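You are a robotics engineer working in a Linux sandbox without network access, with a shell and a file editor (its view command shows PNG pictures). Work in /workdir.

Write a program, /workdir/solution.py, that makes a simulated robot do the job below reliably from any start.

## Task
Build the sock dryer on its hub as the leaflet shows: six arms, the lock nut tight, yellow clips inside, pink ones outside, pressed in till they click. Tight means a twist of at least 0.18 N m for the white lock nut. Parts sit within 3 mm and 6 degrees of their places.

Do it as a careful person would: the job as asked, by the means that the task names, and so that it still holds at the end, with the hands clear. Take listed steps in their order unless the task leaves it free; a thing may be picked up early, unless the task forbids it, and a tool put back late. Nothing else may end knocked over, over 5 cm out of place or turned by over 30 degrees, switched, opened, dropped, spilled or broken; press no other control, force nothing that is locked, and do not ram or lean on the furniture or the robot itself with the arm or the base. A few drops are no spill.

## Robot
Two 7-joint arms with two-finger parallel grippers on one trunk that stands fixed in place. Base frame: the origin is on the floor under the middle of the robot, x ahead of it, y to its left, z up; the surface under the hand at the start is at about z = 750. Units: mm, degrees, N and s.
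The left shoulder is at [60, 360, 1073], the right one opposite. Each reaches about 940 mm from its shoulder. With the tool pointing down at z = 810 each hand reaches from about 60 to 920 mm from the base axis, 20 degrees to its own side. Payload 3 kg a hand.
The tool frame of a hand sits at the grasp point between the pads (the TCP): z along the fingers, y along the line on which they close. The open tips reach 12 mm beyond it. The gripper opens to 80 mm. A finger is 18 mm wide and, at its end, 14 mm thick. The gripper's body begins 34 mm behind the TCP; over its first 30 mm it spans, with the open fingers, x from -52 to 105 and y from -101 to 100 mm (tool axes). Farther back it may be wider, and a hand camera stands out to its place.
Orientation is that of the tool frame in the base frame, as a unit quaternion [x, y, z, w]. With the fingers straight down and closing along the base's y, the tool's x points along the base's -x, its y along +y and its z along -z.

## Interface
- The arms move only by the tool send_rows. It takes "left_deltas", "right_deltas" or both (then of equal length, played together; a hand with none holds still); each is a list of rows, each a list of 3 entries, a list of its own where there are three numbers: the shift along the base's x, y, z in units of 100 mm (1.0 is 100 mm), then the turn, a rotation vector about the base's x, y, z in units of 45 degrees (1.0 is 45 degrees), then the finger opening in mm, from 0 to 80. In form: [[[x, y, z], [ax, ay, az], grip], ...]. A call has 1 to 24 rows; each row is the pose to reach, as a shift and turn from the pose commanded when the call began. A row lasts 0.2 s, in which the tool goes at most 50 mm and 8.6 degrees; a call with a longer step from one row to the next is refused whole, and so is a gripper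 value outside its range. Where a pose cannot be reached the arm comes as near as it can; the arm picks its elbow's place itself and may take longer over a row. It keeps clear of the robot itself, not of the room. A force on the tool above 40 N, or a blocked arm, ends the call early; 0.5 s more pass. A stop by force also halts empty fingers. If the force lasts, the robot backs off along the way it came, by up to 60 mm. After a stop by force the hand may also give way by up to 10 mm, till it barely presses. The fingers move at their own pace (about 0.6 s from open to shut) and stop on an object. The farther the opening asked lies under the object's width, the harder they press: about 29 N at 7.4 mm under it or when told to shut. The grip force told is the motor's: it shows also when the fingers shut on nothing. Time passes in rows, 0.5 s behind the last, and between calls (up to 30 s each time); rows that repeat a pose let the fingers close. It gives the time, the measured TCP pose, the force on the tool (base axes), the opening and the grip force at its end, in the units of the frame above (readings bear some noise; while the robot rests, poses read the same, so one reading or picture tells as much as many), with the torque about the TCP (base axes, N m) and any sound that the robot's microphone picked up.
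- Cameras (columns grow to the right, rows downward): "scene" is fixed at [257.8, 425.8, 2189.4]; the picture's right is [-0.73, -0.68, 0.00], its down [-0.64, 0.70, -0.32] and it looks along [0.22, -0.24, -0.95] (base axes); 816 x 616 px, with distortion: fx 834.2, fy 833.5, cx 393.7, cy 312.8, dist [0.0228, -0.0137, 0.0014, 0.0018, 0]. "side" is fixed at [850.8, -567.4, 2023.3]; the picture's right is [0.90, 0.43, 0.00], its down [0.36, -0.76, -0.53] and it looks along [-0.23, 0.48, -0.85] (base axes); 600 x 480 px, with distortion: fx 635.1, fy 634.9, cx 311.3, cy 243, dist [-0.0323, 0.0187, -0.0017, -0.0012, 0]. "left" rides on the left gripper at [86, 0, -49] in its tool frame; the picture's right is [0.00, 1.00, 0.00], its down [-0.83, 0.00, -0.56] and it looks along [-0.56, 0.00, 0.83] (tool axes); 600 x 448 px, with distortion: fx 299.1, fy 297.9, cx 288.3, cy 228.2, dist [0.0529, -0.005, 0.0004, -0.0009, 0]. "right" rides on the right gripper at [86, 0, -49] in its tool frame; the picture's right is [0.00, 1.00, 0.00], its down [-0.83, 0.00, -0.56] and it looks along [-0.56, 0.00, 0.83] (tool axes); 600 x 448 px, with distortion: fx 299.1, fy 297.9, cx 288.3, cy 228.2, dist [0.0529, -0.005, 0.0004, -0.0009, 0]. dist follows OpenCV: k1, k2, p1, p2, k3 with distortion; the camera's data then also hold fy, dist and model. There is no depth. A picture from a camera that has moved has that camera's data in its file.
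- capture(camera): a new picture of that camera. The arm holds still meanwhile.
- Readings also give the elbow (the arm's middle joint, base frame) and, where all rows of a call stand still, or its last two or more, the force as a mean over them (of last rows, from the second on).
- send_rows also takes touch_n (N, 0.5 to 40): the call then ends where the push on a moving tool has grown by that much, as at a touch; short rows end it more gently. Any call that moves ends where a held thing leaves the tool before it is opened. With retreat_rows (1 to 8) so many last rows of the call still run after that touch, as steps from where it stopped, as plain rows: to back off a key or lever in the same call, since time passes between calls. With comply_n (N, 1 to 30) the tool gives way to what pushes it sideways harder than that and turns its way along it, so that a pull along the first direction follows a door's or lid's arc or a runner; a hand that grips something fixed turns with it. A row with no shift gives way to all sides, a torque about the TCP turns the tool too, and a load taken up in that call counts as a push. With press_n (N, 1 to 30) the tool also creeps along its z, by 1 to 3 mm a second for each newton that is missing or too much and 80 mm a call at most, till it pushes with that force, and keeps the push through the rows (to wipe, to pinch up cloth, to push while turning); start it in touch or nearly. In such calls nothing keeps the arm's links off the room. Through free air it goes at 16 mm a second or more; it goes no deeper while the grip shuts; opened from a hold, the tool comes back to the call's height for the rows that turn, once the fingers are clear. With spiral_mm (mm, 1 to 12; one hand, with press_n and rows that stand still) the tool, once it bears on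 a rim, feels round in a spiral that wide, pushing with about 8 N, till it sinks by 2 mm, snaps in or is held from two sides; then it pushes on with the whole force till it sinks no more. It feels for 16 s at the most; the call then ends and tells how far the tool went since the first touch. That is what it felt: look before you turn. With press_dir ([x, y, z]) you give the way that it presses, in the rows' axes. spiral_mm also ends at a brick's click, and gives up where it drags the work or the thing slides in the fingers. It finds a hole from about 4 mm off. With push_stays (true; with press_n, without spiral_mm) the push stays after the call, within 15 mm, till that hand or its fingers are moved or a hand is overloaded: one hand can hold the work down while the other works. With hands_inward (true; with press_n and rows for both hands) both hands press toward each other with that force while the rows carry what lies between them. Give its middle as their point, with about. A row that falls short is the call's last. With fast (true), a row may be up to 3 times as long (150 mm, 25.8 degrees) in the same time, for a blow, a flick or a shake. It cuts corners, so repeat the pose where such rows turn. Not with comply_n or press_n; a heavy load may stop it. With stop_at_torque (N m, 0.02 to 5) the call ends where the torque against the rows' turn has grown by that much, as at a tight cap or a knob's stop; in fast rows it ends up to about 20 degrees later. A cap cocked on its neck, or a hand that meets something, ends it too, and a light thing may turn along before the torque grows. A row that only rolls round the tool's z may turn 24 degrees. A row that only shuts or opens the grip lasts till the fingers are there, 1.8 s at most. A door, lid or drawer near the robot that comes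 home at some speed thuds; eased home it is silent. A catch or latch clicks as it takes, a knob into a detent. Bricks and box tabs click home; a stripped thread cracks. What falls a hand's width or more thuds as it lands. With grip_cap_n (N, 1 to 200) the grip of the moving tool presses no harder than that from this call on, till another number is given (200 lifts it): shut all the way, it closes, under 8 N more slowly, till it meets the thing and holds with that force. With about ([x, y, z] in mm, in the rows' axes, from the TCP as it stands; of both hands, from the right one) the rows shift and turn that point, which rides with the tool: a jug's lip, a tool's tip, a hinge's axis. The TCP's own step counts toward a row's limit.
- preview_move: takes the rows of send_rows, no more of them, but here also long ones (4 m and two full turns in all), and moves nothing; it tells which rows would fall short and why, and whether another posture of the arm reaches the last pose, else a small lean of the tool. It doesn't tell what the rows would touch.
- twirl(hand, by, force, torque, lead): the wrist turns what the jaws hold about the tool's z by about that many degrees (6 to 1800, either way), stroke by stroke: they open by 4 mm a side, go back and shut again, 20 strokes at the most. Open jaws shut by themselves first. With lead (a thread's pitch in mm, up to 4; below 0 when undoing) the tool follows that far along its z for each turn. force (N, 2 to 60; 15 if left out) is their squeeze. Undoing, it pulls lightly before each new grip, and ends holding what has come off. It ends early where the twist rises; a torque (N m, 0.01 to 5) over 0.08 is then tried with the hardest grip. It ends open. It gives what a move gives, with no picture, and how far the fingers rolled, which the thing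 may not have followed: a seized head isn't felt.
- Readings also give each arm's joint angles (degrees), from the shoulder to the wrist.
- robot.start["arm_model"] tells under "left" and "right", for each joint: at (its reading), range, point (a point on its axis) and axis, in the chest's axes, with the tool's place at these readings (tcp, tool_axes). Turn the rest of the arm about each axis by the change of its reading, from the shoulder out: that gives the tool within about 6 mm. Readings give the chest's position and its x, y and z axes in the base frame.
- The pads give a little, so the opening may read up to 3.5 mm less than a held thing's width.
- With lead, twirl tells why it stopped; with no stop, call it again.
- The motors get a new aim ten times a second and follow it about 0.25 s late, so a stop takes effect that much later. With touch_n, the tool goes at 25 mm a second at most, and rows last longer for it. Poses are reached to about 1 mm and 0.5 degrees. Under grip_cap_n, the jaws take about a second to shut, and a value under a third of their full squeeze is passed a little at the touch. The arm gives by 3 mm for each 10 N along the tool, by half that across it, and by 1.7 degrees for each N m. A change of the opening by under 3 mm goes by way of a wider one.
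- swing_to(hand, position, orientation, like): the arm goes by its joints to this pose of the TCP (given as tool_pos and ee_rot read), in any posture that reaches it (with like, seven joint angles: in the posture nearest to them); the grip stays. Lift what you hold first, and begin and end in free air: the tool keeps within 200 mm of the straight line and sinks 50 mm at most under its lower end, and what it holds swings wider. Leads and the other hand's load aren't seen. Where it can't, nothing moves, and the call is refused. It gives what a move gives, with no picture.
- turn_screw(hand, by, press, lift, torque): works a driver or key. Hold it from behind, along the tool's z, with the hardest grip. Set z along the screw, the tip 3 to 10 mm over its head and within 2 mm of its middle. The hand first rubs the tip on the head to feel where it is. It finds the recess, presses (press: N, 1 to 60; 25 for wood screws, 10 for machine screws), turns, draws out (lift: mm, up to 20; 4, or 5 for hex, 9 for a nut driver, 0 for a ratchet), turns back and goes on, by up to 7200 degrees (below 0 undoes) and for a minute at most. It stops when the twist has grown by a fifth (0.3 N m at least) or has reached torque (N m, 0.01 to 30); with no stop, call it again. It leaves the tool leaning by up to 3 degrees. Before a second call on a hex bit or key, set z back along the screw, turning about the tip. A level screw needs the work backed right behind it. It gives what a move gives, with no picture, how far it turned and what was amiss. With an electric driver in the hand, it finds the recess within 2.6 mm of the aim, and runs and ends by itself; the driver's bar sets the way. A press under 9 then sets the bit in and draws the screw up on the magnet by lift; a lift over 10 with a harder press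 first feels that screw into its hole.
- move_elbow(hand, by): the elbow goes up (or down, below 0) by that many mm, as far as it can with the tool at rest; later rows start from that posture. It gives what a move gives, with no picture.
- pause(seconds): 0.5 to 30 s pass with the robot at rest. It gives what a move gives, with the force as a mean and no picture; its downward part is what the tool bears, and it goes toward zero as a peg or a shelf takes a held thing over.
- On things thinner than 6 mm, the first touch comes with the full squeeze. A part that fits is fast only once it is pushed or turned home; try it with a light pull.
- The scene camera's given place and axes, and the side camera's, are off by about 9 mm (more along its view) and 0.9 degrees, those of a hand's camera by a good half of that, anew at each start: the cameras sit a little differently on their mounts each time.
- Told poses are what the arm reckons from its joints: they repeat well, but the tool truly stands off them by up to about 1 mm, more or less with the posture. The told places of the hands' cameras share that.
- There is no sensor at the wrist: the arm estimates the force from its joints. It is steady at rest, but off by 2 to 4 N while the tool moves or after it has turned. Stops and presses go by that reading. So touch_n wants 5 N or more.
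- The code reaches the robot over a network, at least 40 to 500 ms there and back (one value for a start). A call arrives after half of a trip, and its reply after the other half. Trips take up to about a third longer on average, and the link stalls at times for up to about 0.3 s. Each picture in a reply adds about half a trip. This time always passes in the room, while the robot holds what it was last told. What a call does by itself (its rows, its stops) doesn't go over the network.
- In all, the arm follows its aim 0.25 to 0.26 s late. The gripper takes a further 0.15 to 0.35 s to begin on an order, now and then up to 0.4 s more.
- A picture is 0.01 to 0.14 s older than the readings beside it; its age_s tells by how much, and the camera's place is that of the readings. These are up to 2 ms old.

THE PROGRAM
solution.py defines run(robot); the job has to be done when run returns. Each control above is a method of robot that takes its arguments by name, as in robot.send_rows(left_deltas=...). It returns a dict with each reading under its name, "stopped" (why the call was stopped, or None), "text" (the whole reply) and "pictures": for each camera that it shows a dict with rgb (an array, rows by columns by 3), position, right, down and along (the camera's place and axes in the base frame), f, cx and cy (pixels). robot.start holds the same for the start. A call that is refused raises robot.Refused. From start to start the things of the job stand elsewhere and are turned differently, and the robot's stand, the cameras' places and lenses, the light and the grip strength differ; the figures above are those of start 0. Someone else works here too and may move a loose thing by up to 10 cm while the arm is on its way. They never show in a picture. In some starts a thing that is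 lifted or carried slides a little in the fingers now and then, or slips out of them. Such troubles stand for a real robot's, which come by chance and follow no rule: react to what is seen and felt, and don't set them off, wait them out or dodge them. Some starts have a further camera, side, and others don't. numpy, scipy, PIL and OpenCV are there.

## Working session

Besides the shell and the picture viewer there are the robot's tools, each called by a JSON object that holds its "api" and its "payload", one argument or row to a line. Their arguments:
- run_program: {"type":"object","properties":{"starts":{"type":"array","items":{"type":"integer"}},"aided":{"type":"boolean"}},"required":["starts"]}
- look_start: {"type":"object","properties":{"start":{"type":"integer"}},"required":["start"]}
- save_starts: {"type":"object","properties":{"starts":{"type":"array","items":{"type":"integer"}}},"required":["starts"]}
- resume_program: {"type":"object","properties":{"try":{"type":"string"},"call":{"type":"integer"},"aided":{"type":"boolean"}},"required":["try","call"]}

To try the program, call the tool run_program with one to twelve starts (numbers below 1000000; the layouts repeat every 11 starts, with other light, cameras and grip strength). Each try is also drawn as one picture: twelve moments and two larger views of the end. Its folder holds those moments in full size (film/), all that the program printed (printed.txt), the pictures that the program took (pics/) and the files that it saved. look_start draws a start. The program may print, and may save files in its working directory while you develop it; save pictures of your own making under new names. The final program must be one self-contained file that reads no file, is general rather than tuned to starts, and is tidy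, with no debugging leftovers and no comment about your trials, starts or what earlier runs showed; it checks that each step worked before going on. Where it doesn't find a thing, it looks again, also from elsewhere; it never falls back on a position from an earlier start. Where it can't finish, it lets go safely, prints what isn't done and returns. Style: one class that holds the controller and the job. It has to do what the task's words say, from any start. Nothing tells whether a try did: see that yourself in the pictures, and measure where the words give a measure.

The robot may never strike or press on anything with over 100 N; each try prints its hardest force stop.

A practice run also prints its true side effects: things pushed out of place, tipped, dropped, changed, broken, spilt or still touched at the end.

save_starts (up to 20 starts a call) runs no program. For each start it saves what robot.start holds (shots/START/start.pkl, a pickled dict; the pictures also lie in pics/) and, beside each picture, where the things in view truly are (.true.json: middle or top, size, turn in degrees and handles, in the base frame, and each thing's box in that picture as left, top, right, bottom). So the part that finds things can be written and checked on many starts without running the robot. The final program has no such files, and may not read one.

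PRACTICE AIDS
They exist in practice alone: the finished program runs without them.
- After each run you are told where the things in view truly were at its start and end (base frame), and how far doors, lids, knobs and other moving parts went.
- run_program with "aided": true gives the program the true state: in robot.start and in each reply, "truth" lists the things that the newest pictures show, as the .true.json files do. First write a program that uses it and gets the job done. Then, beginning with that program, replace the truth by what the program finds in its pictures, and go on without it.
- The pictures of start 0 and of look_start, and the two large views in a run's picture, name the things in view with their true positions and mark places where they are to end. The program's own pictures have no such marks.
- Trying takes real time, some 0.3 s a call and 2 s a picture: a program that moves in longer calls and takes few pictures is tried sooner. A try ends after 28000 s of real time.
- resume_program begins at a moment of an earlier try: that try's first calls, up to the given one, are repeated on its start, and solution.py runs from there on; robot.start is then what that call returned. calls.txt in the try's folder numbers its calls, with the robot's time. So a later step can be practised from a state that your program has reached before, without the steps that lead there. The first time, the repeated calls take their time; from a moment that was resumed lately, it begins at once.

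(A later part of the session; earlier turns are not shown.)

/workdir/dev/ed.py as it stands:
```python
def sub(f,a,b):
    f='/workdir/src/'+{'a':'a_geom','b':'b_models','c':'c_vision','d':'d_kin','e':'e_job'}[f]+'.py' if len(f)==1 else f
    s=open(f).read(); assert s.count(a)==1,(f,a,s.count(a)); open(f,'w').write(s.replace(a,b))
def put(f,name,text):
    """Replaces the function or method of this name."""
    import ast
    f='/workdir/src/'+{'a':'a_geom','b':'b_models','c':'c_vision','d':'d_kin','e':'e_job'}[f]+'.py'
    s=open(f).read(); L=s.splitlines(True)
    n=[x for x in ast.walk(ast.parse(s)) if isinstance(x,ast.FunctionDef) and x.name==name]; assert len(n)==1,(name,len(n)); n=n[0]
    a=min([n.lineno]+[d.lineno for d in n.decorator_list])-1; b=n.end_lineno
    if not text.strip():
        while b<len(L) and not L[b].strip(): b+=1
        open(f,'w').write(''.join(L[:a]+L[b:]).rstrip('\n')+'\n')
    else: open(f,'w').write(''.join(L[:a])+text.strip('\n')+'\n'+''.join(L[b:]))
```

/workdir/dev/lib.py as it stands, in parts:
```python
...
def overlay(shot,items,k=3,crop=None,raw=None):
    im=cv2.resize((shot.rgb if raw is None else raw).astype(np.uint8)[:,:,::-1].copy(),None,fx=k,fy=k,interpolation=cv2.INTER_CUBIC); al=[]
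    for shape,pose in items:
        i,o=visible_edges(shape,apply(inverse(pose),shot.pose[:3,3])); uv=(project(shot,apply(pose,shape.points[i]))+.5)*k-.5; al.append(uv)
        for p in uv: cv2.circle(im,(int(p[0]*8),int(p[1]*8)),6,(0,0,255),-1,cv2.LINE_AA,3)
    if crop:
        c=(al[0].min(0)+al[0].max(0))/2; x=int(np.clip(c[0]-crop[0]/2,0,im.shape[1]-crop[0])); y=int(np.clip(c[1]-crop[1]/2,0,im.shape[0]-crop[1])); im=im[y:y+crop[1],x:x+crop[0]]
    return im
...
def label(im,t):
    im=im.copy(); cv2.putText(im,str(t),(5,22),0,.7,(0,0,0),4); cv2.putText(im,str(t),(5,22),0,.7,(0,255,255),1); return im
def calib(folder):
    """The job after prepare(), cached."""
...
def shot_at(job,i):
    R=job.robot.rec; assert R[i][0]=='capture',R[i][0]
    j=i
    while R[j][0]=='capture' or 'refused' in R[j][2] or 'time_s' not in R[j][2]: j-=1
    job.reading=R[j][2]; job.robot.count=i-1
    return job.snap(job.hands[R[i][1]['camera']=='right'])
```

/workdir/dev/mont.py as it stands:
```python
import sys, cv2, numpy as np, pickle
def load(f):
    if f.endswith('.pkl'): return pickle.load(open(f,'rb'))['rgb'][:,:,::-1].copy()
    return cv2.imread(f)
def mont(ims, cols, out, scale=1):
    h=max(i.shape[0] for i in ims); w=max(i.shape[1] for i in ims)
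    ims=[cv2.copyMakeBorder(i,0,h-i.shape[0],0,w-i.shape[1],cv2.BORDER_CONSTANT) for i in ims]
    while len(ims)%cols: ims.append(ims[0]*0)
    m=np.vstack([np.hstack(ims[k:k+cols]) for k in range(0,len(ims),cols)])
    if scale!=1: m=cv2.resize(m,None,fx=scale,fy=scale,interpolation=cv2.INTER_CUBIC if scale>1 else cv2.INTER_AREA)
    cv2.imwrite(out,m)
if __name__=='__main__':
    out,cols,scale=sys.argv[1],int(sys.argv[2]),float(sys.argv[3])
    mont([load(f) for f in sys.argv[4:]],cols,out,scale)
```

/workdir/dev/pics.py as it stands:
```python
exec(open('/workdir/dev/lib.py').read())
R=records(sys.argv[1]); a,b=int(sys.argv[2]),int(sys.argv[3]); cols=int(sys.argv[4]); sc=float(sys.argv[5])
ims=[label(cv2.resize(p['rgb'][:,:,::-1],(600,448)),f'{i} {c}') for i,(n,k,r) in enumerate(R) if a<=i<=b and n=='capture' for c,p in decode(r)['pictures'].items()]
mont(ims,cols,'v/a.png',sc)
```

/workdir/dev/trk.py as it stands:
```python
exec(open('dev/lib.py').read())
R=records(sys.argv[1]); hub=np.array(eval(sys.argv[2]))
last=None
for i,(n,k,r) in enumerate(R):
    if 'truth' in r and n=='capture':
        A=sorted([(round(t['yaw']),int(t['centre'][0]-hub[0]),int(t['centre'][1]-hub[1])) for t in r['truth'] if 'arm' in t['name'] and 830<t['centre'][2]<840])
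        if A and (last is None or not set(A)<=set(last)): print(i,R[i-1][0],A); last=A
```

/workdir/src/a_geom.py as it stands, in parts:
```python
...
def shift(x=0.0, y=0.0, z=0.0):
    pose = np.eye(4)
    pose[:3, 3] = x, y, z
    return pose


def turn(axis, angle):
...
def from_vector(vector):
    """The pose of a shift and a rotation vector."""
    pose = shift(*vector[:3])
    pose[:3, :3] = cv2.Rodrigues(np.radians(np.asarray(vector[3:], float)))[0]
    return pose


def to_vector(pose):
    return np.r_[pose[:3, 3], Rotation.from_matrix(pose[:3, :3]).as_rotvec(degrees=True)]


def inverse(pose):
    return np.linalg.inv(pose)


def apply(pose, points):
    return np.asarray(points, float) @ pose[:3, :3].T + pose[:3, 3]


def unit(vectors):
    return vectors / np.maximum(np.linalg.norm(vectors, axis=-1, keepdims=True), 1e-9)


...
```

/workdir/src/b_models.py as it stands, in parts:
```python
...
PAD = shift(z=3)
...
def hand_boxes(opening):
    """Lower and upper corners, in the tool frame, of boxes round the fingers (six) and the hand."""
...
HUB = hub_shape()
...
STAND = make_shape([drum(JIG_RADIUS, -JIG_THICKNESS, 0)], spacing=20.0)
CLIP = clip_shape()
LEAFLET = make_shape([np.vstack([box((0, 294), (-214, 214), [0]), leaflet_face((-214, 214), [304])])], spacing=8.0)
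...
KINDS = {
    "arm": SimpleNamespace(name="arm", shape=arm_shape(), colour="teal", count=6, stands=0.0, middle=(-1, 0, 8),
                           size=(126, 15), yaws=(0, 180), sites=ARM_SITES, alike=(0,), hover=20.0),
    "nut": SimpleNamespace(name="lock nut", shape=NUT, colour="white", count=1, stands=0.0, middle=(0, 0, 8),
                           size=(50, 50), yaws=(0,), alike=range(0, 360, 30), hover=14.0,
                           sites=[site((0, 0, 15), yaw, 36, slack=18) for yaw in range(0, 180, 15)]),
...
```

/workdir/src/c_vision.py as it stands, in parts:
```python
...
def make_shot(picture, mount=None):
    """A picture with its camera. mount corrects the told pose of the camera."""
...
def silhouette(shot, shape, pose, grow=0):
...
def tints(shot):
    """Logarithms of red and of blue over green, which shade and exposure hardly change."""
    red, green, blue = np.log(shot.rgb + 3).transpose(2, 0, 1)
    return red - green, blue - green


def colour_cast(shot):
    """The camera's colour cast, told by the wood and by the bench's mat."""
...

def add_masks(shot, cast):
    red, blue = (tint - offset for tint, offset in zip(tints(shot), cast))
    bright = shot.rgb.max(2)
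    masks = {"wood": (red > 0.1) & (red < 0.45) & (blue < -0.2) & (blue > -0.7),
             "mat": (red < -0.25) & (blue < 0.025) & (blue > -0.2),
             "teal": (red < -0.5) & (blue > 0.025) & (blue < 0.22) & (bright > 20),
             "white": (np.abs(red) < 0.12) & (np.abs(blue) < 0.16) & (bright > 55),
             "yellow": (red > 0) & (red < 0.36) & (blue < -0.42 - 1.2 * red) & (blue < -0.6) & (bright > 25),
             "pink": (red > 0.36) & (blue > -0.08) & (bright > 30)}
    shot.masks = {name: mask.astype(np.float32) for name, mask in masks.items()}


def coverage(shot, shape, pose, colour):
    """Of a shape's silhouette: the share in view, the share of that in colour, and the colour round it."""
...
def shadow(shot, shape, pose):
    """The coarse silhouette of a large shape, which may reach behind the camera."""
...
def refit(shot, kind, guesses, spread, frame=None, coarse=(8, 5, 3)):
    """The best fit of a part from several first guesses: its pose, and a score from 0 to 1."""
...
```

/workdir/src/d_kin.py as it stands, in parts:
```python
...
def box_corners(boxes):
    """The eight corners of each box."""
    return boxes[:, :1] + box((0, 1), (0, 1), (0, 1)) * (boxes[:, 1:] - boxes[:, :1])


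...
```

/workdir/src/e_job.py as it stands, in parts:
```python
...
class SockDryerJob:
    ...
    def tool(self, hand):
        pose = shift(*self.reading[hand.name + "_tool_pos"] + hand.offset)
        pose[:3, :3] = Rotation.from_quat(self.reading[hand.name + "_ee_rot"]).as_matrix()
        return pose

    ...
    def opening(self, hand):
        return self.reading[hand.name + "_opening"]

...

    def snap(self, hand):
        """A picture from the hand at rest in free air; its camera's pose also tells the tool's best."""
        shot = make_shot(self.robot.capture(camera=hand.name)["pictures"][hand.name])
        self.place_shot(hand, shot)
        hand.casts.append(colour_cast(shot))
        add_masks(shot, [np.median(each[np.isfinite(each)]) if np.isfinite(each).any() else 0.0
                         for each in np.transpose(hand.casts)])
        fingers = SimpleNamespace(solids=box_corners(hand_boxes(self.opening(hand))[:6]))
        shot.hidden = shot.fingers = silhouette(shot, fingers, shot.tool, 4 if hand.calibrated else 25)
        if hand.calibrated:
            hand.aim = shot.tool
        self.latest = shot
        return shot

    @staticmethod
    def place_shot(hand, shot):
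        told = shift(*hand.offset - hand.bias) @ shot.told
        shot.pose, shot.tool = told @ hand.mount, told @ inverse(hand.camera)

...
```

```bash
cd /workdir; head -32 runs/009_start1/printed.txt | cut -c1-200; python3 dev/trk.py runs/009_start1 "(520,50)"; python3 dev/pics.py runs/009_start1 34 68 4 0.8
```

```text
[3 400s] top hub [ 0.41 -0.57  1.14] 0.81 ['-0.1,3.2(0.74)', '-0.1,2.5(0.67)', '0.9,1.3(0.25)', '1.3,1.5(0.18)', '1.3,1.3(0.21)', '0.5,2.5(0.61)']
[7 408s]   push -1 [-1.77 -1.14 -0.5 ] [-0.53, -0.1, -0.03] [-0.21 -0.45 -0.75  0.14 -0.08 -0.54]
[8 409s]   push -2 [-1.63  0.22 -2.2 ] [-0.52, -0.12, -0.06] [-0.49 -0.46 -0.55  0.14 -0.08 -1.52]
[9 410s]   push -3 [-0.76 -1.48 -2.4 ] [-0.35, -0.09, -0.08] [-0.87 -1.14 -0.79  0.03 -0.11 -2.57]
[11 412s] near hub [ 0.3  -0.3  -1.11] 0.93 ['-0.9,0.3(0.77)', '-0.3,-0.1(0.34)', '0.0,-2.0(0.00)', '0.0,-2.0(0.00)', '-0.0,-2.0(0.00)', '-0.1,0.2(0.56)']
[13 414s] top hub [ 0.43 -0.19 -1.01] 0.81 ['-0.7,0.3(0.75)', '-0.9,0.4(0.67)', '-0.7,1.0(0.61)', '-0.4,1.1(0.53)', '-0.2,1.2(0.60)', '-0.2,0.4(0.61)']
[17 422s]   push -1 [-0.19  2.07 -0.9 ] [-0.37, -0.06, 0.07] [-0.2   0.32 -0.75  0.25  0.05 -0.89]
[18 423s]   push -2 [-1.05  4.18 -0.9 ] [-0.6, -0.08, 0.0] [-0.06 -0.02 -0.81  0.22 -0.06 -1.98]
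[19 424s]   push -3 [-1.88  4.55 -1.  ] [-0.57, -0.25, 0.02] [-0.02  0.07 -0.81  0.22 -0.06 -2.92]
[20 426s]   push -4 [ 2.69  5.26 -0.7 ] [-0.64, 0.0, -0.02] [ 0.06  0.19 -0.54  0.25  0.05 -3.98]
[22 428s] near hub [ 0.2  -0.12 -1.26] 0.9 ['-0.1,-0.3(0.44)', '0.0,-2.3(0.15)', '-0.2,0.2(0.42)', '0.0,-2.0(0.00)', '-0.0,-2.0(0.00)', '-0.0,-2.0(0.00)']
[24 431s] top hub [ 0.26 -0.52 -1.18] 0.82 ['-0.9,-0.0(0.71)', '-1.1,-2.2(0.27)', '-0.4,0.9(0.63)', '-0.1,0.9(0.54)', '-0.3,1.0(0.60)', '-0.6,0.2(0.61)']
[28 440s]   push -1 [-0.5  0.1 -0.7] [-0.15, -0.1, 0.02] [-0.26 -0.41  0.35 -0.08 -0.08 -0.68]
[29 441s]   push -2 [ 0.  -0.4  0.5] [-0.3, -0.03, -0.02] [-0.19 -0.33  0.38 -0.08  0.08 -1.66]
[30 443s]   push -3 [-1.4 -0.7  0.2] [-0.18, 0.07, -0.02] [-0.42 -0.55  0.36 -0.16 -0.   -2.79]
[31 444s]   push -4 [ 2.9 -2.5  0.1] [-0.36, 0.14, 0.11] [-0.35 -0.28  0.55 -0.08 -0.08 -3.6 ]
[32 445s]   push -4.5 [1.6 0.5 0. ] [-0.39, -0.08, 0.04] [-0.41 -0.27  0.26 -0.16 -0.   -4.33]
[34 447s] near hub [-0.   -0.1  -1.25] 0.94 ['-0.0,-2.0(0.00)', '0.4,-2.3(0.24)', '-0.5,-2.0(0.19)', '-0.4,0.7(0.59)', '-0.0,-2.0(0.00)', '-0.0,-2.0(0.00)']
[36 451s] top hub [ 0.19  0.   -1.1 ] 0.83 ['-0.5,0.1(0.72)', '-0.5,-3.2(0.58)', '-0.4,-3.4(0.57)', '-0.6,0.9(0.55)', '-0.6,0.9(0.59)', '-0.4,0.2(0.61)']
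    [40] twirl: the twist at the wrist rose to the torque asked for | fingers rolled: 2.0 | strokes: 2 | stopped: the twist at the wrist rose to the torque asked for
[41 476s] retight hub [-0.12  0.34  1.09] 0.86 ['0.7,2.6(0.66)', '1.1,-1.2(0.34)', '0.7,-1.1(0.55)', '-0.1,3.2(0.35)', '-0.0,3.0(0.29)', '0.3,3.0(0.51)']
[42 478s] open [-0.49, -0.4, -0.04]
[43 479s] shut [-0.68, -0.34, -0.04] 34.8
[44 480s] turn 1 1.17 [-0.57, -0.58, -0.06] [-0.6  2.8  4.3] 34.8 
[46 482s] turn 2 2.16 [-0.83, -0.56, -0.02] [2.  4.  4.4] 34.8 
[47 483s] turn 3 2.51 [-0.74, -0.46, 0.25] [0.7 3.7 3.7] 34.8 
[48 484s] turn 4 3.24 [-0.71, -0.52, 0.35] [0.  3.5 3.3] 34.8 
[49 485s] turn 5 4.48 [-0.6, -0.4, 0.44] [0.6 2.5 3.7] 34.8 
[50 486s] turn 6 5.05 [-0.63, -0.38, 0.46] [0.8 3.  3.9] 34.8 
[51 488s] turn 8 7.12 [-0.67, -0.33, 0.54] [1.1 3.7 5. ] 34.8 
[52 489s] turn 10 9.09 [-0.51, -0.34, 0.59] [1.6 2.  3.8] 35.1 
[54 490s] turn 13 12.28 [-0.41, -0.29, 0.63] [2.  3.4 2.1] 35.1 
3 send_rows [(-147, -71, -46), (-88, 3, -85), (-27, 75, -39), (33, 71, 44), (93, -3, 83), (153, -75, 39)]
11 send_rows [(-149, -73, -43), (-90, 0, -84), (-30, 73, -43), (30, 73, 42), (91, 0, 84), (151, -73, 41)]
22 send_rows [(-149, -73, -43), (-90, 0, -85), (-30, 73, -43), (26, 75, 38), (91, 0, 84), (151, -73, 41)]
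34 send_rows [(-149, -73, -43), (-90, 0, -85), (-30, 73, -43), (27, 75, 38), (87, 4, 83), (151, -73, 41)]
41 twirl [(-147, -71, -45), (-87, 3, -84), (-28, 74, -39), (29, 73, 42), (89, 0, 84), (153, -75, 39)]
45 send_rows [(-148, -72, -44), (-89, 1, -84), (-29, 73, -41), (28, 74, 40), (88, 2, 84), (152, -74, 41)]
53 send_rows [(-150, -74, -42), (-90, -1, -84), (-30, 72, -43), (27, 75, 39), (87, 4, 84), (150, -73, 43)]
57 send_rows [(-150, -74, -41), (-90, -1, -84), (-30, 72, -43), (27, 75, 39), (87, 3, 84), (150, -73, 43)]
60 send_rows [(-150, -74, -41), (-90, -1, -84), (-31, 72, -43), (27, 75, 39), (88, 3, 84), (150, -73, 43)]
63 send_rows [(-150, -74, -41), (-90, -1, -84), (-31, 72, -44), (27, 75, 39), (88, 3, 84), (150, -72, 43)]
68 move_elbow [(-149, -73, -42), (-89, 0, -84), (-29, 73, -42), (29, 73, 41), (89, 1, 84), (151, -74, 42)]
```

View /workdir/v/a.png

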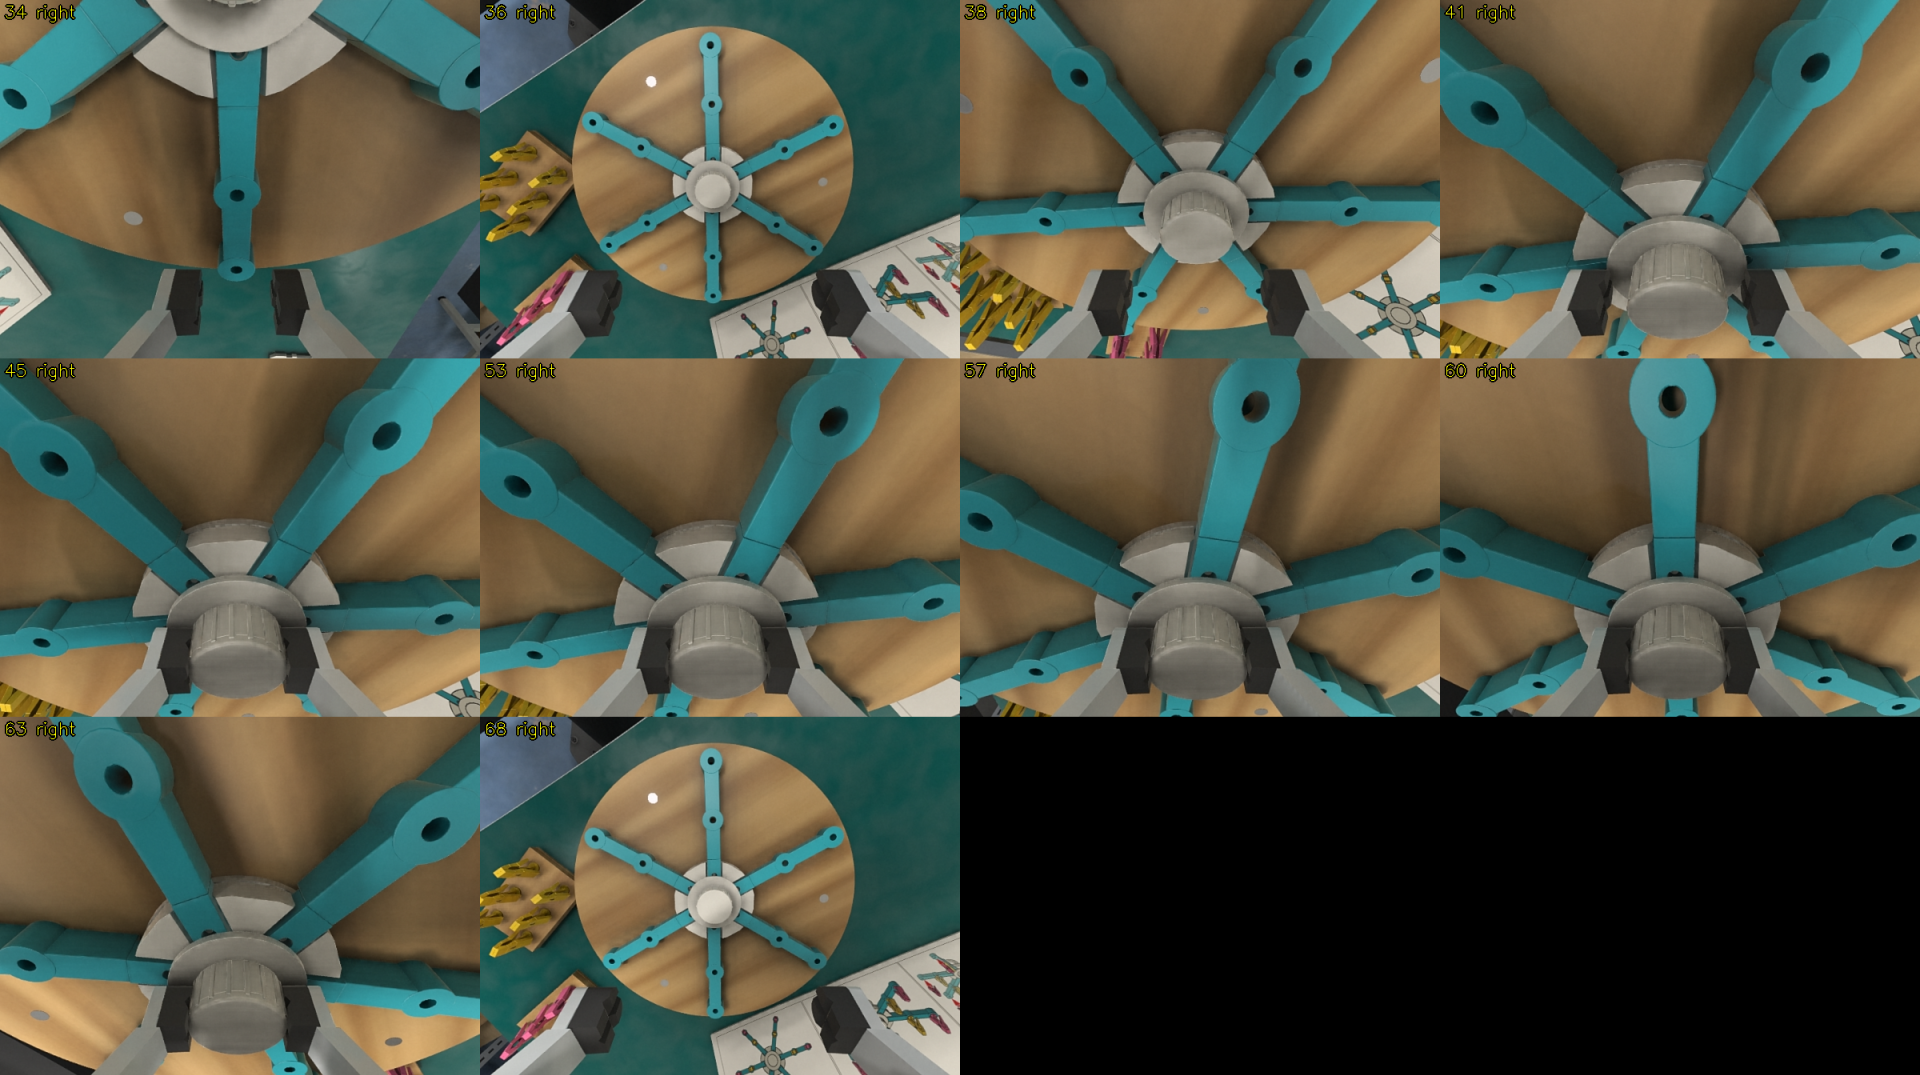

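```bash
cd /workdir && cp runs/008_start1/calib.pk runs/009_start1/ && python3 - <<'E'
exec(open('/workdir/dev/lib.py').read())
ims=[]; A=KINDS['arm']
for folder,idx in (('runs/008_start1',(112,114,333)),('runs/008_start6',(52,70,546))):
    job=calib(folder)
    for i in idx:
        s=shot_at(job,i); im=s.rgb.astype(np.uint8)[:,:,::-1].copy(); m=im.copy(); m[s.masks['teal']>0]=(0,0,255); ims+= [label(im,i),m]
        r,b=tints(s); cast=[np.nanmedian(e) for e in np.transpose(job.hands[job.robot.rec[i][1]['camera']=='right'].casts)]
        sil=sum(cv2.erode(silhouette(s,A.shape,job.jig@turn('z',a+1)@shift(85)),np.ones((7,7))) for a in range(0,360,60))>0
        sil&=(r-cast[0]<-.15)&(s.fingers==0)
        print(i,np.round(cast,2),np.percentile(r[sil]-cast[0],[5,50,80,95]),np.percentile(b[sil]-cast[1],[5,20,50,95]),np.percentile(s.rgb.max(2)[sil],[5,50,95]))
mont(ims,4,'v/a.png',.8)
E
```

```text
112 [ 0.01 -0.03] [-1.15 -0.92 -0.76 -0.42] [-0.07  0.02  0.07  0.08] [ 55.   109.43 139.96]
114 [ 0.01 -0.03] [-1.04 -0.91 -0.78 -0.53] [-0.01  0.04  0.07  0.08] [ 77.49 145.56 182.43]
333 [-0.03 -0.02] [-1.15 -0.87 -0.67 -0.57] [-0.09 -0.04  0.05  0.08] [ 45.08 102.66 175.  ]
52 [ 0. -0.] [-1.12 -0.87 -0.55 -0.28] [-0.04 -0.02  0.05  0.08] [ 42.37  94.31 172.5 ]
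70 [ 0. -0.] [-1.13 -0.98 -0.84 -0.7 ] [0.01 0.05 0.07 0.09] [ 63.81 110.66 129.31]
546 [ 0.   -0.01] [-1.07 -0.85 -0.52 -0.43] [0.01 0.05 0.06 0.08] [ 66.98 110.2  145.78]
```

View /workdir/v/a.png

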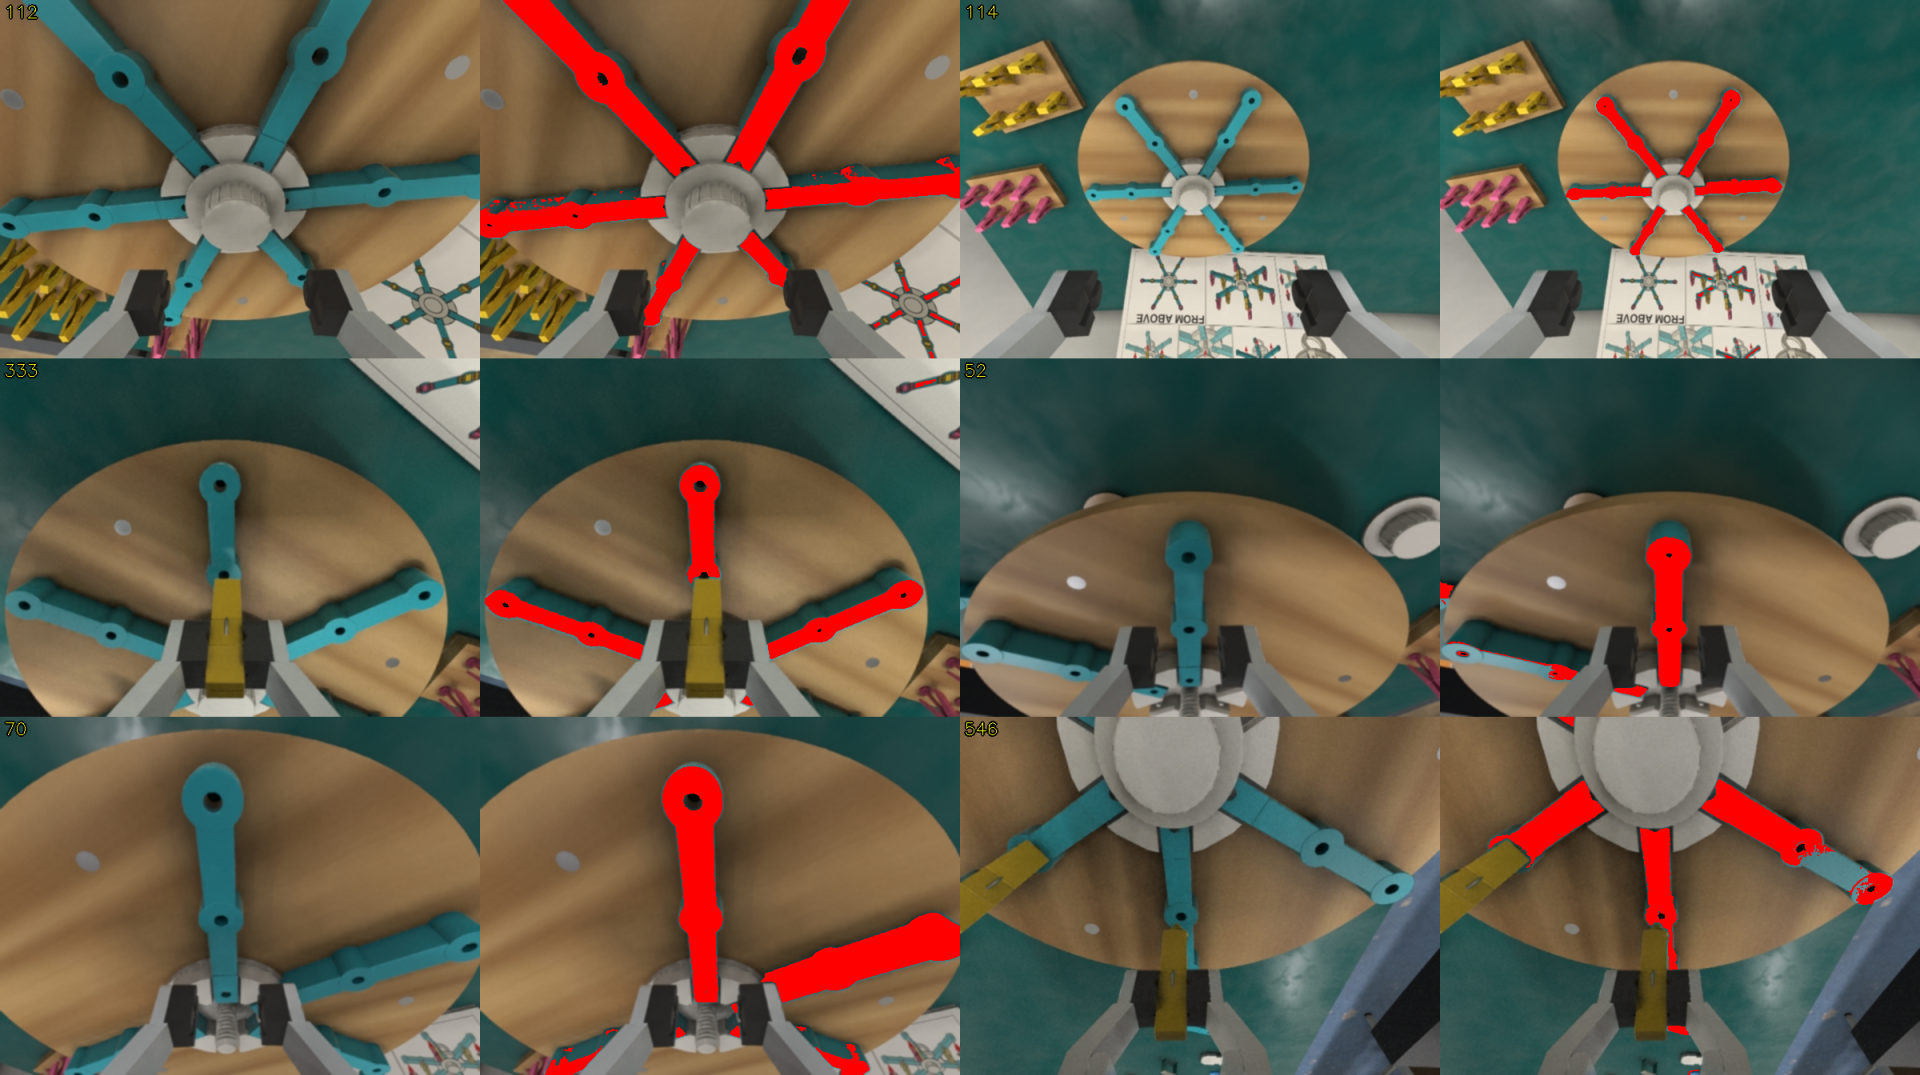

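```bash
cd /workdir && cp -r src /tmp/src_v1 && python3 - <<'E'
exec(open('dev/ed.py').read())
put('a','blocked','''
def entry(faces, eye, points):
    """Where the sight lines to the points enter a solid, as a share of their length; infinite if they miss it."""
    slope = (points - eye) @ faces[:, :3].T
    slope[np.abs(slope) < 1e-9] = 1e-9
    cut = -(faces[:, :3] @ eye + faces[:, 3]) / slope
    enter, leave = np.where(slope < 0, cut, 0).max(1), np.where(slope > 0, cut, np.inf).min(1)
    return np.where(enter < leave, enter, np.inf)


def blocked(shape, eye, points, reach):
    """Whether the shape lies on the sight lines to the points, within reach times their length."""
    return np.min([entry(faces, eye, points) for faces in shape.planes], 0) < reach
''')
sub('c','''def add_masks(shot, cast):
    red, blue = (tint - offset for tint, offset in zip(tints(shot), cast))
    bright = shot.rgb.max(2)
''','''def add_masks(shot, cast, on_wood=False):
    """Sorts the pixels by colour. Where wood is known to be the background, any cool tint is teal."""
    red, blue = (tint - offset for tint, offset in zip(tints(shot), cast))
    bright = shot.rgb.max(2)
    teal = (red < -0.5) & (blue > 0.025) & (bright > 20) | (red < -0.3) & (blue > 0.04) & (bright > 140)
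''')
sub('c','''"teal": (red < -0.5) & (blue > 0.025) & (blue < 0.22) & (bright > 20),''','''"teal": teal & (blue < 0.22) | on_wood & (red < -0.22),''')
put('e','snap','''
    def snap(self, hand):
        """A picture from the hand at rest in free air; its camera's pose also tells the tool's best."""
        shot = make_shot(self.robot.capture(camera=hand.name)["pictures"][hand.name])
        self.place_shot(hand, shot)
        on_wood = False
        if hand.calibrated:
            hand.aim = shot.tool
            shot.stand, shot.leaflet = shadow(shot, STAND, self.jig), shadow(shot, LEAFLET, self.leaflet)
            on_wood = cv2.erode(shot.stand, np.ones((9, 9), np.uint8)) > 0
        hand.casts.append(colour_cast(shot))
        add_masks(shot, [np.median(each[np.isfinite(each)]) if np.isfinite(each).any() else 0.0
                         for each in np.transpose(hand.casts)], on_wood)
        fingers = SimpleNamespace(solids=box_corners(hand_boxes(self.opening(hand))[:6]))
        shot.hidden = shot.fingers = silhouette(shot, fingers, shot.tool, 4 if hand.calibrated else 25)
        self.latest = shot
        return shot
''')
put('e','cover','''
    def cover(self, shot, shape, pose, but=None):
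        """Marks in a picture what stands in front of a shape at this pose."""
        eye, points = shot.pose[:3, 3], apply(pose, shape.cloud)
        shot.hidden = shot.fingers | (shot.stand if points[:, 2].mean() < self.jig[2, 3] else 0)
        things = [(part.kind.shape, part.pose) for part in self.parts if part is not but]
        for other, place in things + ([] if shape is HUB else [(HUB, self.jig)]):
            if np.linalg.norm(np.cross(place[:3, 3] - eye, unit(points - eye)), axis=1).min() < 70:
                local = apply(inverse(place), eye), apply(inverse(place), points)
                depths = [entry(faces, *local) for faces in other.planes]
                front = [corners for corners, depth in zip(other.solids, depths)
                         if (depth < 0.99).sum() > 0.5 * np.isfinite(depth).sum()]
                if front:
                    shot.hidden = shot.hidden | silhouette(shot, SimpleNamespace(solids=front), place, 2)
''')
E
cat > dev/t9.py <<'E'
exec(open('/workdir/dev/lib.py').read())
def world_at(job,i,nut=True):
    job.parts=[]
    for t in job.robot.rec[i][2]['truth']:
        k='arm' if 'arm' in t['name'] else t['name'].split()[0]; c=t['centre']
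        P=shift(c[0],c[1],c[2]-(8 if k=='arm' else 22.5))@turn('z',t['yaw'])@shift(1 if k=='arm' else 0)
        job.parts.append(SimpleNamespace(kind=KINDS[k],pose=P,seat=None,hold=None,seen_from=300,t=t))
    if nut: job.parts.append(SimpleNamespace(kind=KINDS['nut'],pose=job.jig@shift(z=15.4),seat=None,hold=None))
if __name__=='__main__':
  ims=[]
  for folder,idx in (('runs/008_start6',((518,518),(546,546),(555,555),(557,555),(559,555),(564,555))),('runs/008_start1',((227,227),(333,333)))):
    job=calib(folder)
    for i,ref in idx:
        s0=shot_at(job,ref); world_at(job,ref); p0=min(job.parts,key=lambda p:np.linalg.norm(apply(p.pose,(0,0,41))-s0.tool[:3,3]))
        z=np.array([0,0,1.]); y=s0.tool[:3,1]; P=shift(*apply(s0.tool,(0,0,3))); P[:3,:3]=np.c_[np.cross(y,z),y,z]; P=from_vector(to_vector(P))@shift(z=-(apply(s0.tool,(0,0,3))[2]-p0.pose[2,3])); hold=inverse(s0.tool)@P
        s=shot_at(job,i); world_at(job,i); part=min(job.parts,key=lambda p:np.linalg.norm(apply(p.pose,(0,0,41))-s.tool[:3,3]))
        frame=s.tool@PAD; job.cover(s,CLIP,s.tool@hold,part); out=[]; best=None
        for d in (-24,-16,-8,0,8,16,24):
          for co in ((),(12,6,3)):
            p,sc=refit(s,part.kind,[frame@turn('y',d)@inverse(PAD)@hold],(2,.3,2,.3,4,.3),frame,coarse=co)
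            v=to_vector(inverse(frame)@p@inverse(hold)@PAD); c=coverage(s,CLIP,p,part.kind.colour)
            out.append((round(sc,2),round(c[2],2),*v[[0,2,4]].round(1).tolist()))
            if best is None or sc>best[1]: best=p,sc
        print(i,part.t['tilt'],round(c[0],2),sorted(set(out),reverse=True)[:7])
        im=overlay(s,[(CLIP,best[0])],3,(400,620),raw=s.rgb*(1-.5*s.hidden[...,None])); ims.append(label(im,i))
  mont(ims,4,'v/a.png',1)
E
python3 dev/t9.py
```

```text
518 0 0.81 [(0.75, 0.0, -0.2, 0.0, -0.1), (0.73, 0.0, 2.3, 0.4, -5.1), (0.71, 0.0, 1.4, 0.9, -4.3), (0.69, 0.0, 0.4, 1.4, -3.3), (0.69, 0.0, -0.6, 1.9, -2.3), (0.68, 0.0, -1.9, 2.5, -0.7), (0.66, 0.0, -2.9, 3.0, 0.8)]
546 0 0.82 [(0.77, 0.0, -0.6, -0.2, -0.7), (0.76, 0.0, -1.0, -0.0, -0.3), (0.75, 0.0, -0.8, -0.1, -0.3), (0.74, 0.0, -1.5, 0.3, 0.3), (0.73, 0.0, 0.1, -0.5, -1.4), (0.72, 0.0, 0.4, -0.7, -1.7), (0.56, 0.25, 2.2, 0.6, -9.6)]
555 0 0.46 [(0.85, 0.0, -1.4, 2.4, 13.7), (0.84, 0.0, 1.4, 1.4, 1.0), (0.84, 0.0, 1.0, -0.3, 0.5), (0.83, 0.0, 0.2, 2.0, 6.1), (0.81, 0.0, 2.8, 0.6, -5.7), (0.81, 0.0, -2.0, 3.0, 18.8), (0.78, 0.0, -1.9, 0.7, 13.3)]
557 15 0.82 [(0.79, 0.0, 0.7, -0.1, -0.6), (0.76, 0.0, 3.1, 0.3, -5.2), (0.75, 0.0, 2.3, 0.7, -4.1), (0.74, 0.0, 2.6, 0.5, -4.5), (0.73, 0.0, 1.7, 0.9, -3.4), (0.68, 0.0, -0.3, 1.0, -0.3), (0.63, 0.0, 0.5, -0.1, 5.4)]
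559 16 0.82 [(0.81, 0.0, 0.4, -0.0, -0.1), (0.76, 0.0, 3.1, 0.3, -5.1), (0.76, 0.0, 2.6, 0.5, -4.4), (0.76, 0.0, 2.2, 0.7, -4.0), (0.74, 0.0, 1.6, 1.0, -3.2), (0.69, 0.0, -1.1, 1.7, 0.3), (0.63, 0.0, 0.7, -0.2, 4.7)]
564 24 0.84 [(0.85, 0.0, 0.6, -0.2, 7.8), (0.81, 0.0, 0.4, 0.6, 6.7), (0.81, 0.0, -0.1, 0.9, 7.5), (0.81, 0.0, -0.3, 1.0, 7.9), (0.8, 0.0, -0.5, 1.0, 8.4), (0.76, 0.0, 2.2, -0.2, 4.3), (0.74, 0.14, 5.5, -1.8, -6.8)]
227 0 0.85 [(0.92, 0.0, -0.8, -0.0, -0.0), (0.9, 0.0, 0.9, -0.8, -1.6), (0.9, 0.0, -0.3, -0.2, -0.5), (0.89, 0.0, 0.3, -0.5, -1.1), (0.89, 0.0, 0.2, -0.4, -0.9), (0.75, 0.16, 1.2, 0.5, -3.7), (0.65, 0.28, 2.6, 0.4, -8.3)]
333 0 0.81 [(0.88, 0.0, -0.9, 0.2, 0.4), (0.88, 0.0, -1.0, 0.2, 0.4), (0.88, 0.0, -1.2, 0.4, 0.6), (0.87, 0.0, -0.7, 0.1, 0.2), (0.82, 0.22, 1.3, 0.5, -4.4), (0.65, 0.34, 2.6, -0.3, -9.2), (0.62, 0.17, 2.2, -2.0, -7.6)]
```

View /workdir/v/a.png

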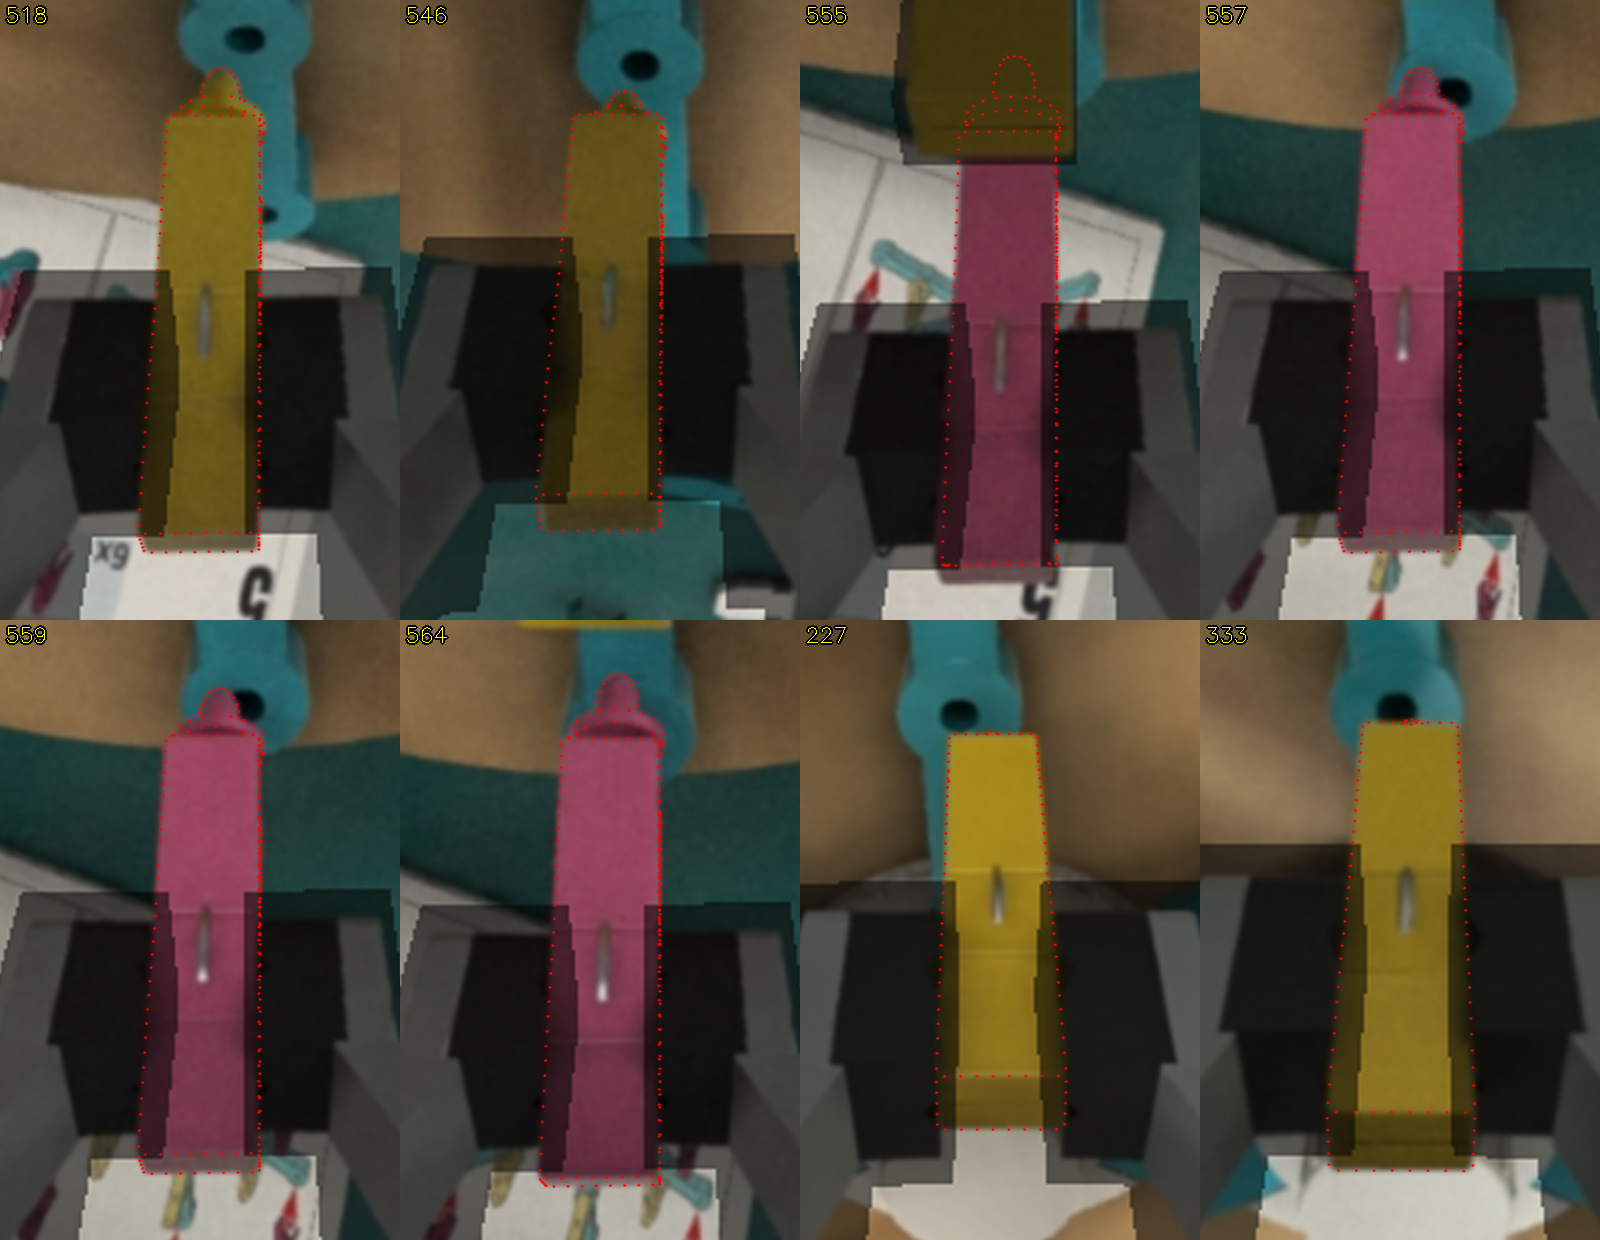

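```bash
cd /workdir && python3 - <<'E'
exec(open('dev/ed.py').read())
sub('e','''        fingers = SimpleNamespace(solids=box_corners(hand_boxes(self.opening(hand))[:6]))
        shot.hidden = shot.fingers = silhouette(shot, fingers, shot.tool, 4 if hand.calibrated else 25)''','''        fingers = SimpleNamespace(solids=box_corners(hand_boxes(self.opening(hand) + 4)[:6]))
        shot.hidden = shot.fingers = silhouette(shot, fingers, shot.tool, 2 if hand.calibrated else 25)''')
E
python3 dev/t9.py
```

```text
518 0 0.98 [(0.73, 0.0, -0.3, 0.1, -0.0), (0.71, 0.0, 1.6, 0.8, -4.5), (0.71, 0.0, 1.1, 1.0, -4.0), (0.7, 0.0, 0.7, 1.3, -3.6), (0.7, 0.0, 0.1, 1.5, -3.0), (0.69, 0.0, -0.8, 2.0, -2.0), (0.63, 0.17, 1.5, -0.7, -25.1)]
546 0 0.98 [(0.77, 0.0, -1.3, 0.2, 0.2), (0.76, 0.0, -2.0, 0.6, 0.8), (0.72, 0.0, -0.5, 0.5, -2.0), (0.72, 0.0, -0.8, 0.5, -1.5), (0.72, 0.0, -1.4, 0.9, -1.0), (0.72, 0.0, -1.7, 1.0, -0.7), (0.71, 0.34, 0.3, -0.4, -23.4)]
555 0 0.62 [(0.74, 0.0, 2.6, 0.6, -5.9), (0.74, 0.0, 1.7, 1.2, -1.0), (0.72, 0.0, 3.3, -0.0, -11.7), (0.72, 0.0, 0.5, 1.8, 5.1), (0.72, 0.0, 0.2, 0.1, 0.7), (0.71, 0.0, -1.1, 2.2, 13.0), (0.69, 0.0, -1.5, 2.4, 16.2)]
557 15 0.98 [(0.74, 0.0, 0.4, 0.0, -0.3), (0.73, 0.0, 2.9, 0.4, -5.0), (0.72, 0.0, 2.4, 0.6, -4.3), (0.72, 0.0, 2.1, 0.8, -3.8), (0.72, 0.0, 1.8, 0.9, -3.4), (0.7, 0.0, 1.4, 1.1, -3.0), (0.63, 0.17, 3.7, -0.5, -15.8)]
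559 16 0.98 [(0.77, 0.0, 0.2, 0.1, 0.1), (0.75, 0.01, 2.4, 0.6, -4.3), (0.74, 0.01, 2.9, 0.4, -4.9), (0.74, 0.01, 2.2, 0.7, -3.9), (0.74, 0.01, 1.9, 0.8, -3.4), (0.74, 0.01, 1.5, 1.0, -3.0), (0.66, 0.17, 4.0, -0.6, -16.0)]
564 24 0.98 [(0.81, 0.0, 0.6, -0.2, 7.7), (0.8, 0.0, 0.3, 0.7, 6.9), (0.79, 0.0, -0.1, 0.9, 7.6), (0.78, 0.0, 1.2, 0.3, 5.7), (0.78, 0.0, -0.3, 0.9, 8.0), (0.76, 0.0, 2.8, -0.4, 3.6), (0.72, 0.11, 4.8, -1.5, -5.8)]
227 0 1.0 [(0.88, 0.0, -1.1, 0.2, 0.2), (0.87, 0.0, -0.7, -0.0, -0.2), (0.87, 0.0, -0.9, 0.1, -0.0), (0.86, 0.0, -0.8, 0.0, -0.2), (0.85, 0.0, -0.2, -0.2, -0.7), (0.84, 0.0, 0.3, -0.5, -1.2), (0.83, 0.0, -0.7, 0.0, -0.3)]
333 0 0.99 [(0.83, 0.0, -0.9, 0.2, 0.3), (0.83, 0.0, -1.0, 0.3, 0.5), (0.83, 0.0, -1.2, 0.4, 0.6), (0.82, 0.0, -1.3, 0.4, 0.8), (0.82, 0.0, -1.4, 0.5, 0.9), (0.66, 0.0, -0.3, 0.5, -1.3), (0.62, 0.0, -1.0, 0.9, 4.1)]
```

```bash
cd /workdir && python3 - <<'E'
s=open('dev/t9.py').read()
s=s.replace("for d in (-24,-16,-8,0,8,16,24):","for d,dx,dz in ((0,0,0),(-16,0,0),(-8,0,0),(8,0,0),(16,0,0),(0,0,-6),(0,3,0),(0,-3,0),(6,0,-3)):").replace("((),(12,6,3))","((20,10,5,3),)").replace("turn('y',d)@","turn('y',d)@shift(dx,0,dz)@").replace("sorted(set(out),reverse=True)[:7]","' | '.join('%.2f %.0f %.0f %.0f'%(o[0],*o[2:]) for o in out)")
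exec(s)
E
```

```text
518 0 0.97 0.70 1 1 -4 | 0.71 2 1 -4 | 0.71 1 1 -4 | 0.70 0 2 -3 | 0.69 -1 2 -2 | 0.71 2 1 -4 | 0.70 2 1 -4 | 0.69 -0 2 -3 | 0.70 1 1 -4
546 0 0.98 0.72 -1 1 -1 | 0.72 -0 1 -2 | 0.72 -1 0 -1 | 0.72 -2 1 -1 | 0.71 -2 1 0 | 0.75 -0 -0 -1 | 0.77 -0 -0 -1 | 0.74 -2 2 -1 | 0.76 -1 -0 -0
555 0 0.66 0.75 2 1 -1 | 0.72 3 0 -11 | 0.74 2 1 -5 | 0.72 0 2 5 | 0.71 -1 2 13 | 0.60 1 -2 -3 | 0.75 2 1 -2 | 0.73 1 2 2 | 0.73 1 2 3
557 15 0.97 0.72 2 1 -4 | 0.73 3 0 -5 | 0.72 2 1 -4 | 0.72 2 1 -3 | 0.70 1 1 -3 | 0.66 2 -2 -0 | 0.72 3 0 -4 | 0.71 2 1 -3 | 0.72 2 1 -4
559 16 0.97 0.74 2 1 -4 | 0.74 3 0 -5 | 0.75 2 1 -4 | 0.74 2 1 -3 | 0.73 2 1 -3 | 0.67 2 -2 -0 | 0.74 3 0 -4 | 0.74 2 1 -3 | 0.74 2 1 -4
564 24 0.98 0.78 1 0 6 | 0.76 3 -1 3 | 0.76 2 -0 4 | 0.80 0 1 7 | 0.79 -0 1 8 | 0.74 2 -2 7 | 0.77 2 -0 4 | 0.79 0 1 7 | 0.77 1 0 6
227 0 0.99 0.87 -1 0 0 | 0.85 -0 -0 -1 | 0.87 -1 -0 -0 | 0.87 -1 0 0 | 0.88 -1 0 0 | 0.86 -0 -0 -0 | 0.85 -0 -0 -0 | 0.88 -1 0 0 | 0.88 -1 0 0
333 0 0.98 0.83 -1 0 1 | 0.83 -1 0 0 | 0.83 -1 0 0 | 0.83 -1 0 1 | 0.82 -2 1 1 | 0.61 -0 -2 2 | 0.82 -1 0 0 | 0.82 -2 1 1 | 0.83 -1 0 1
```

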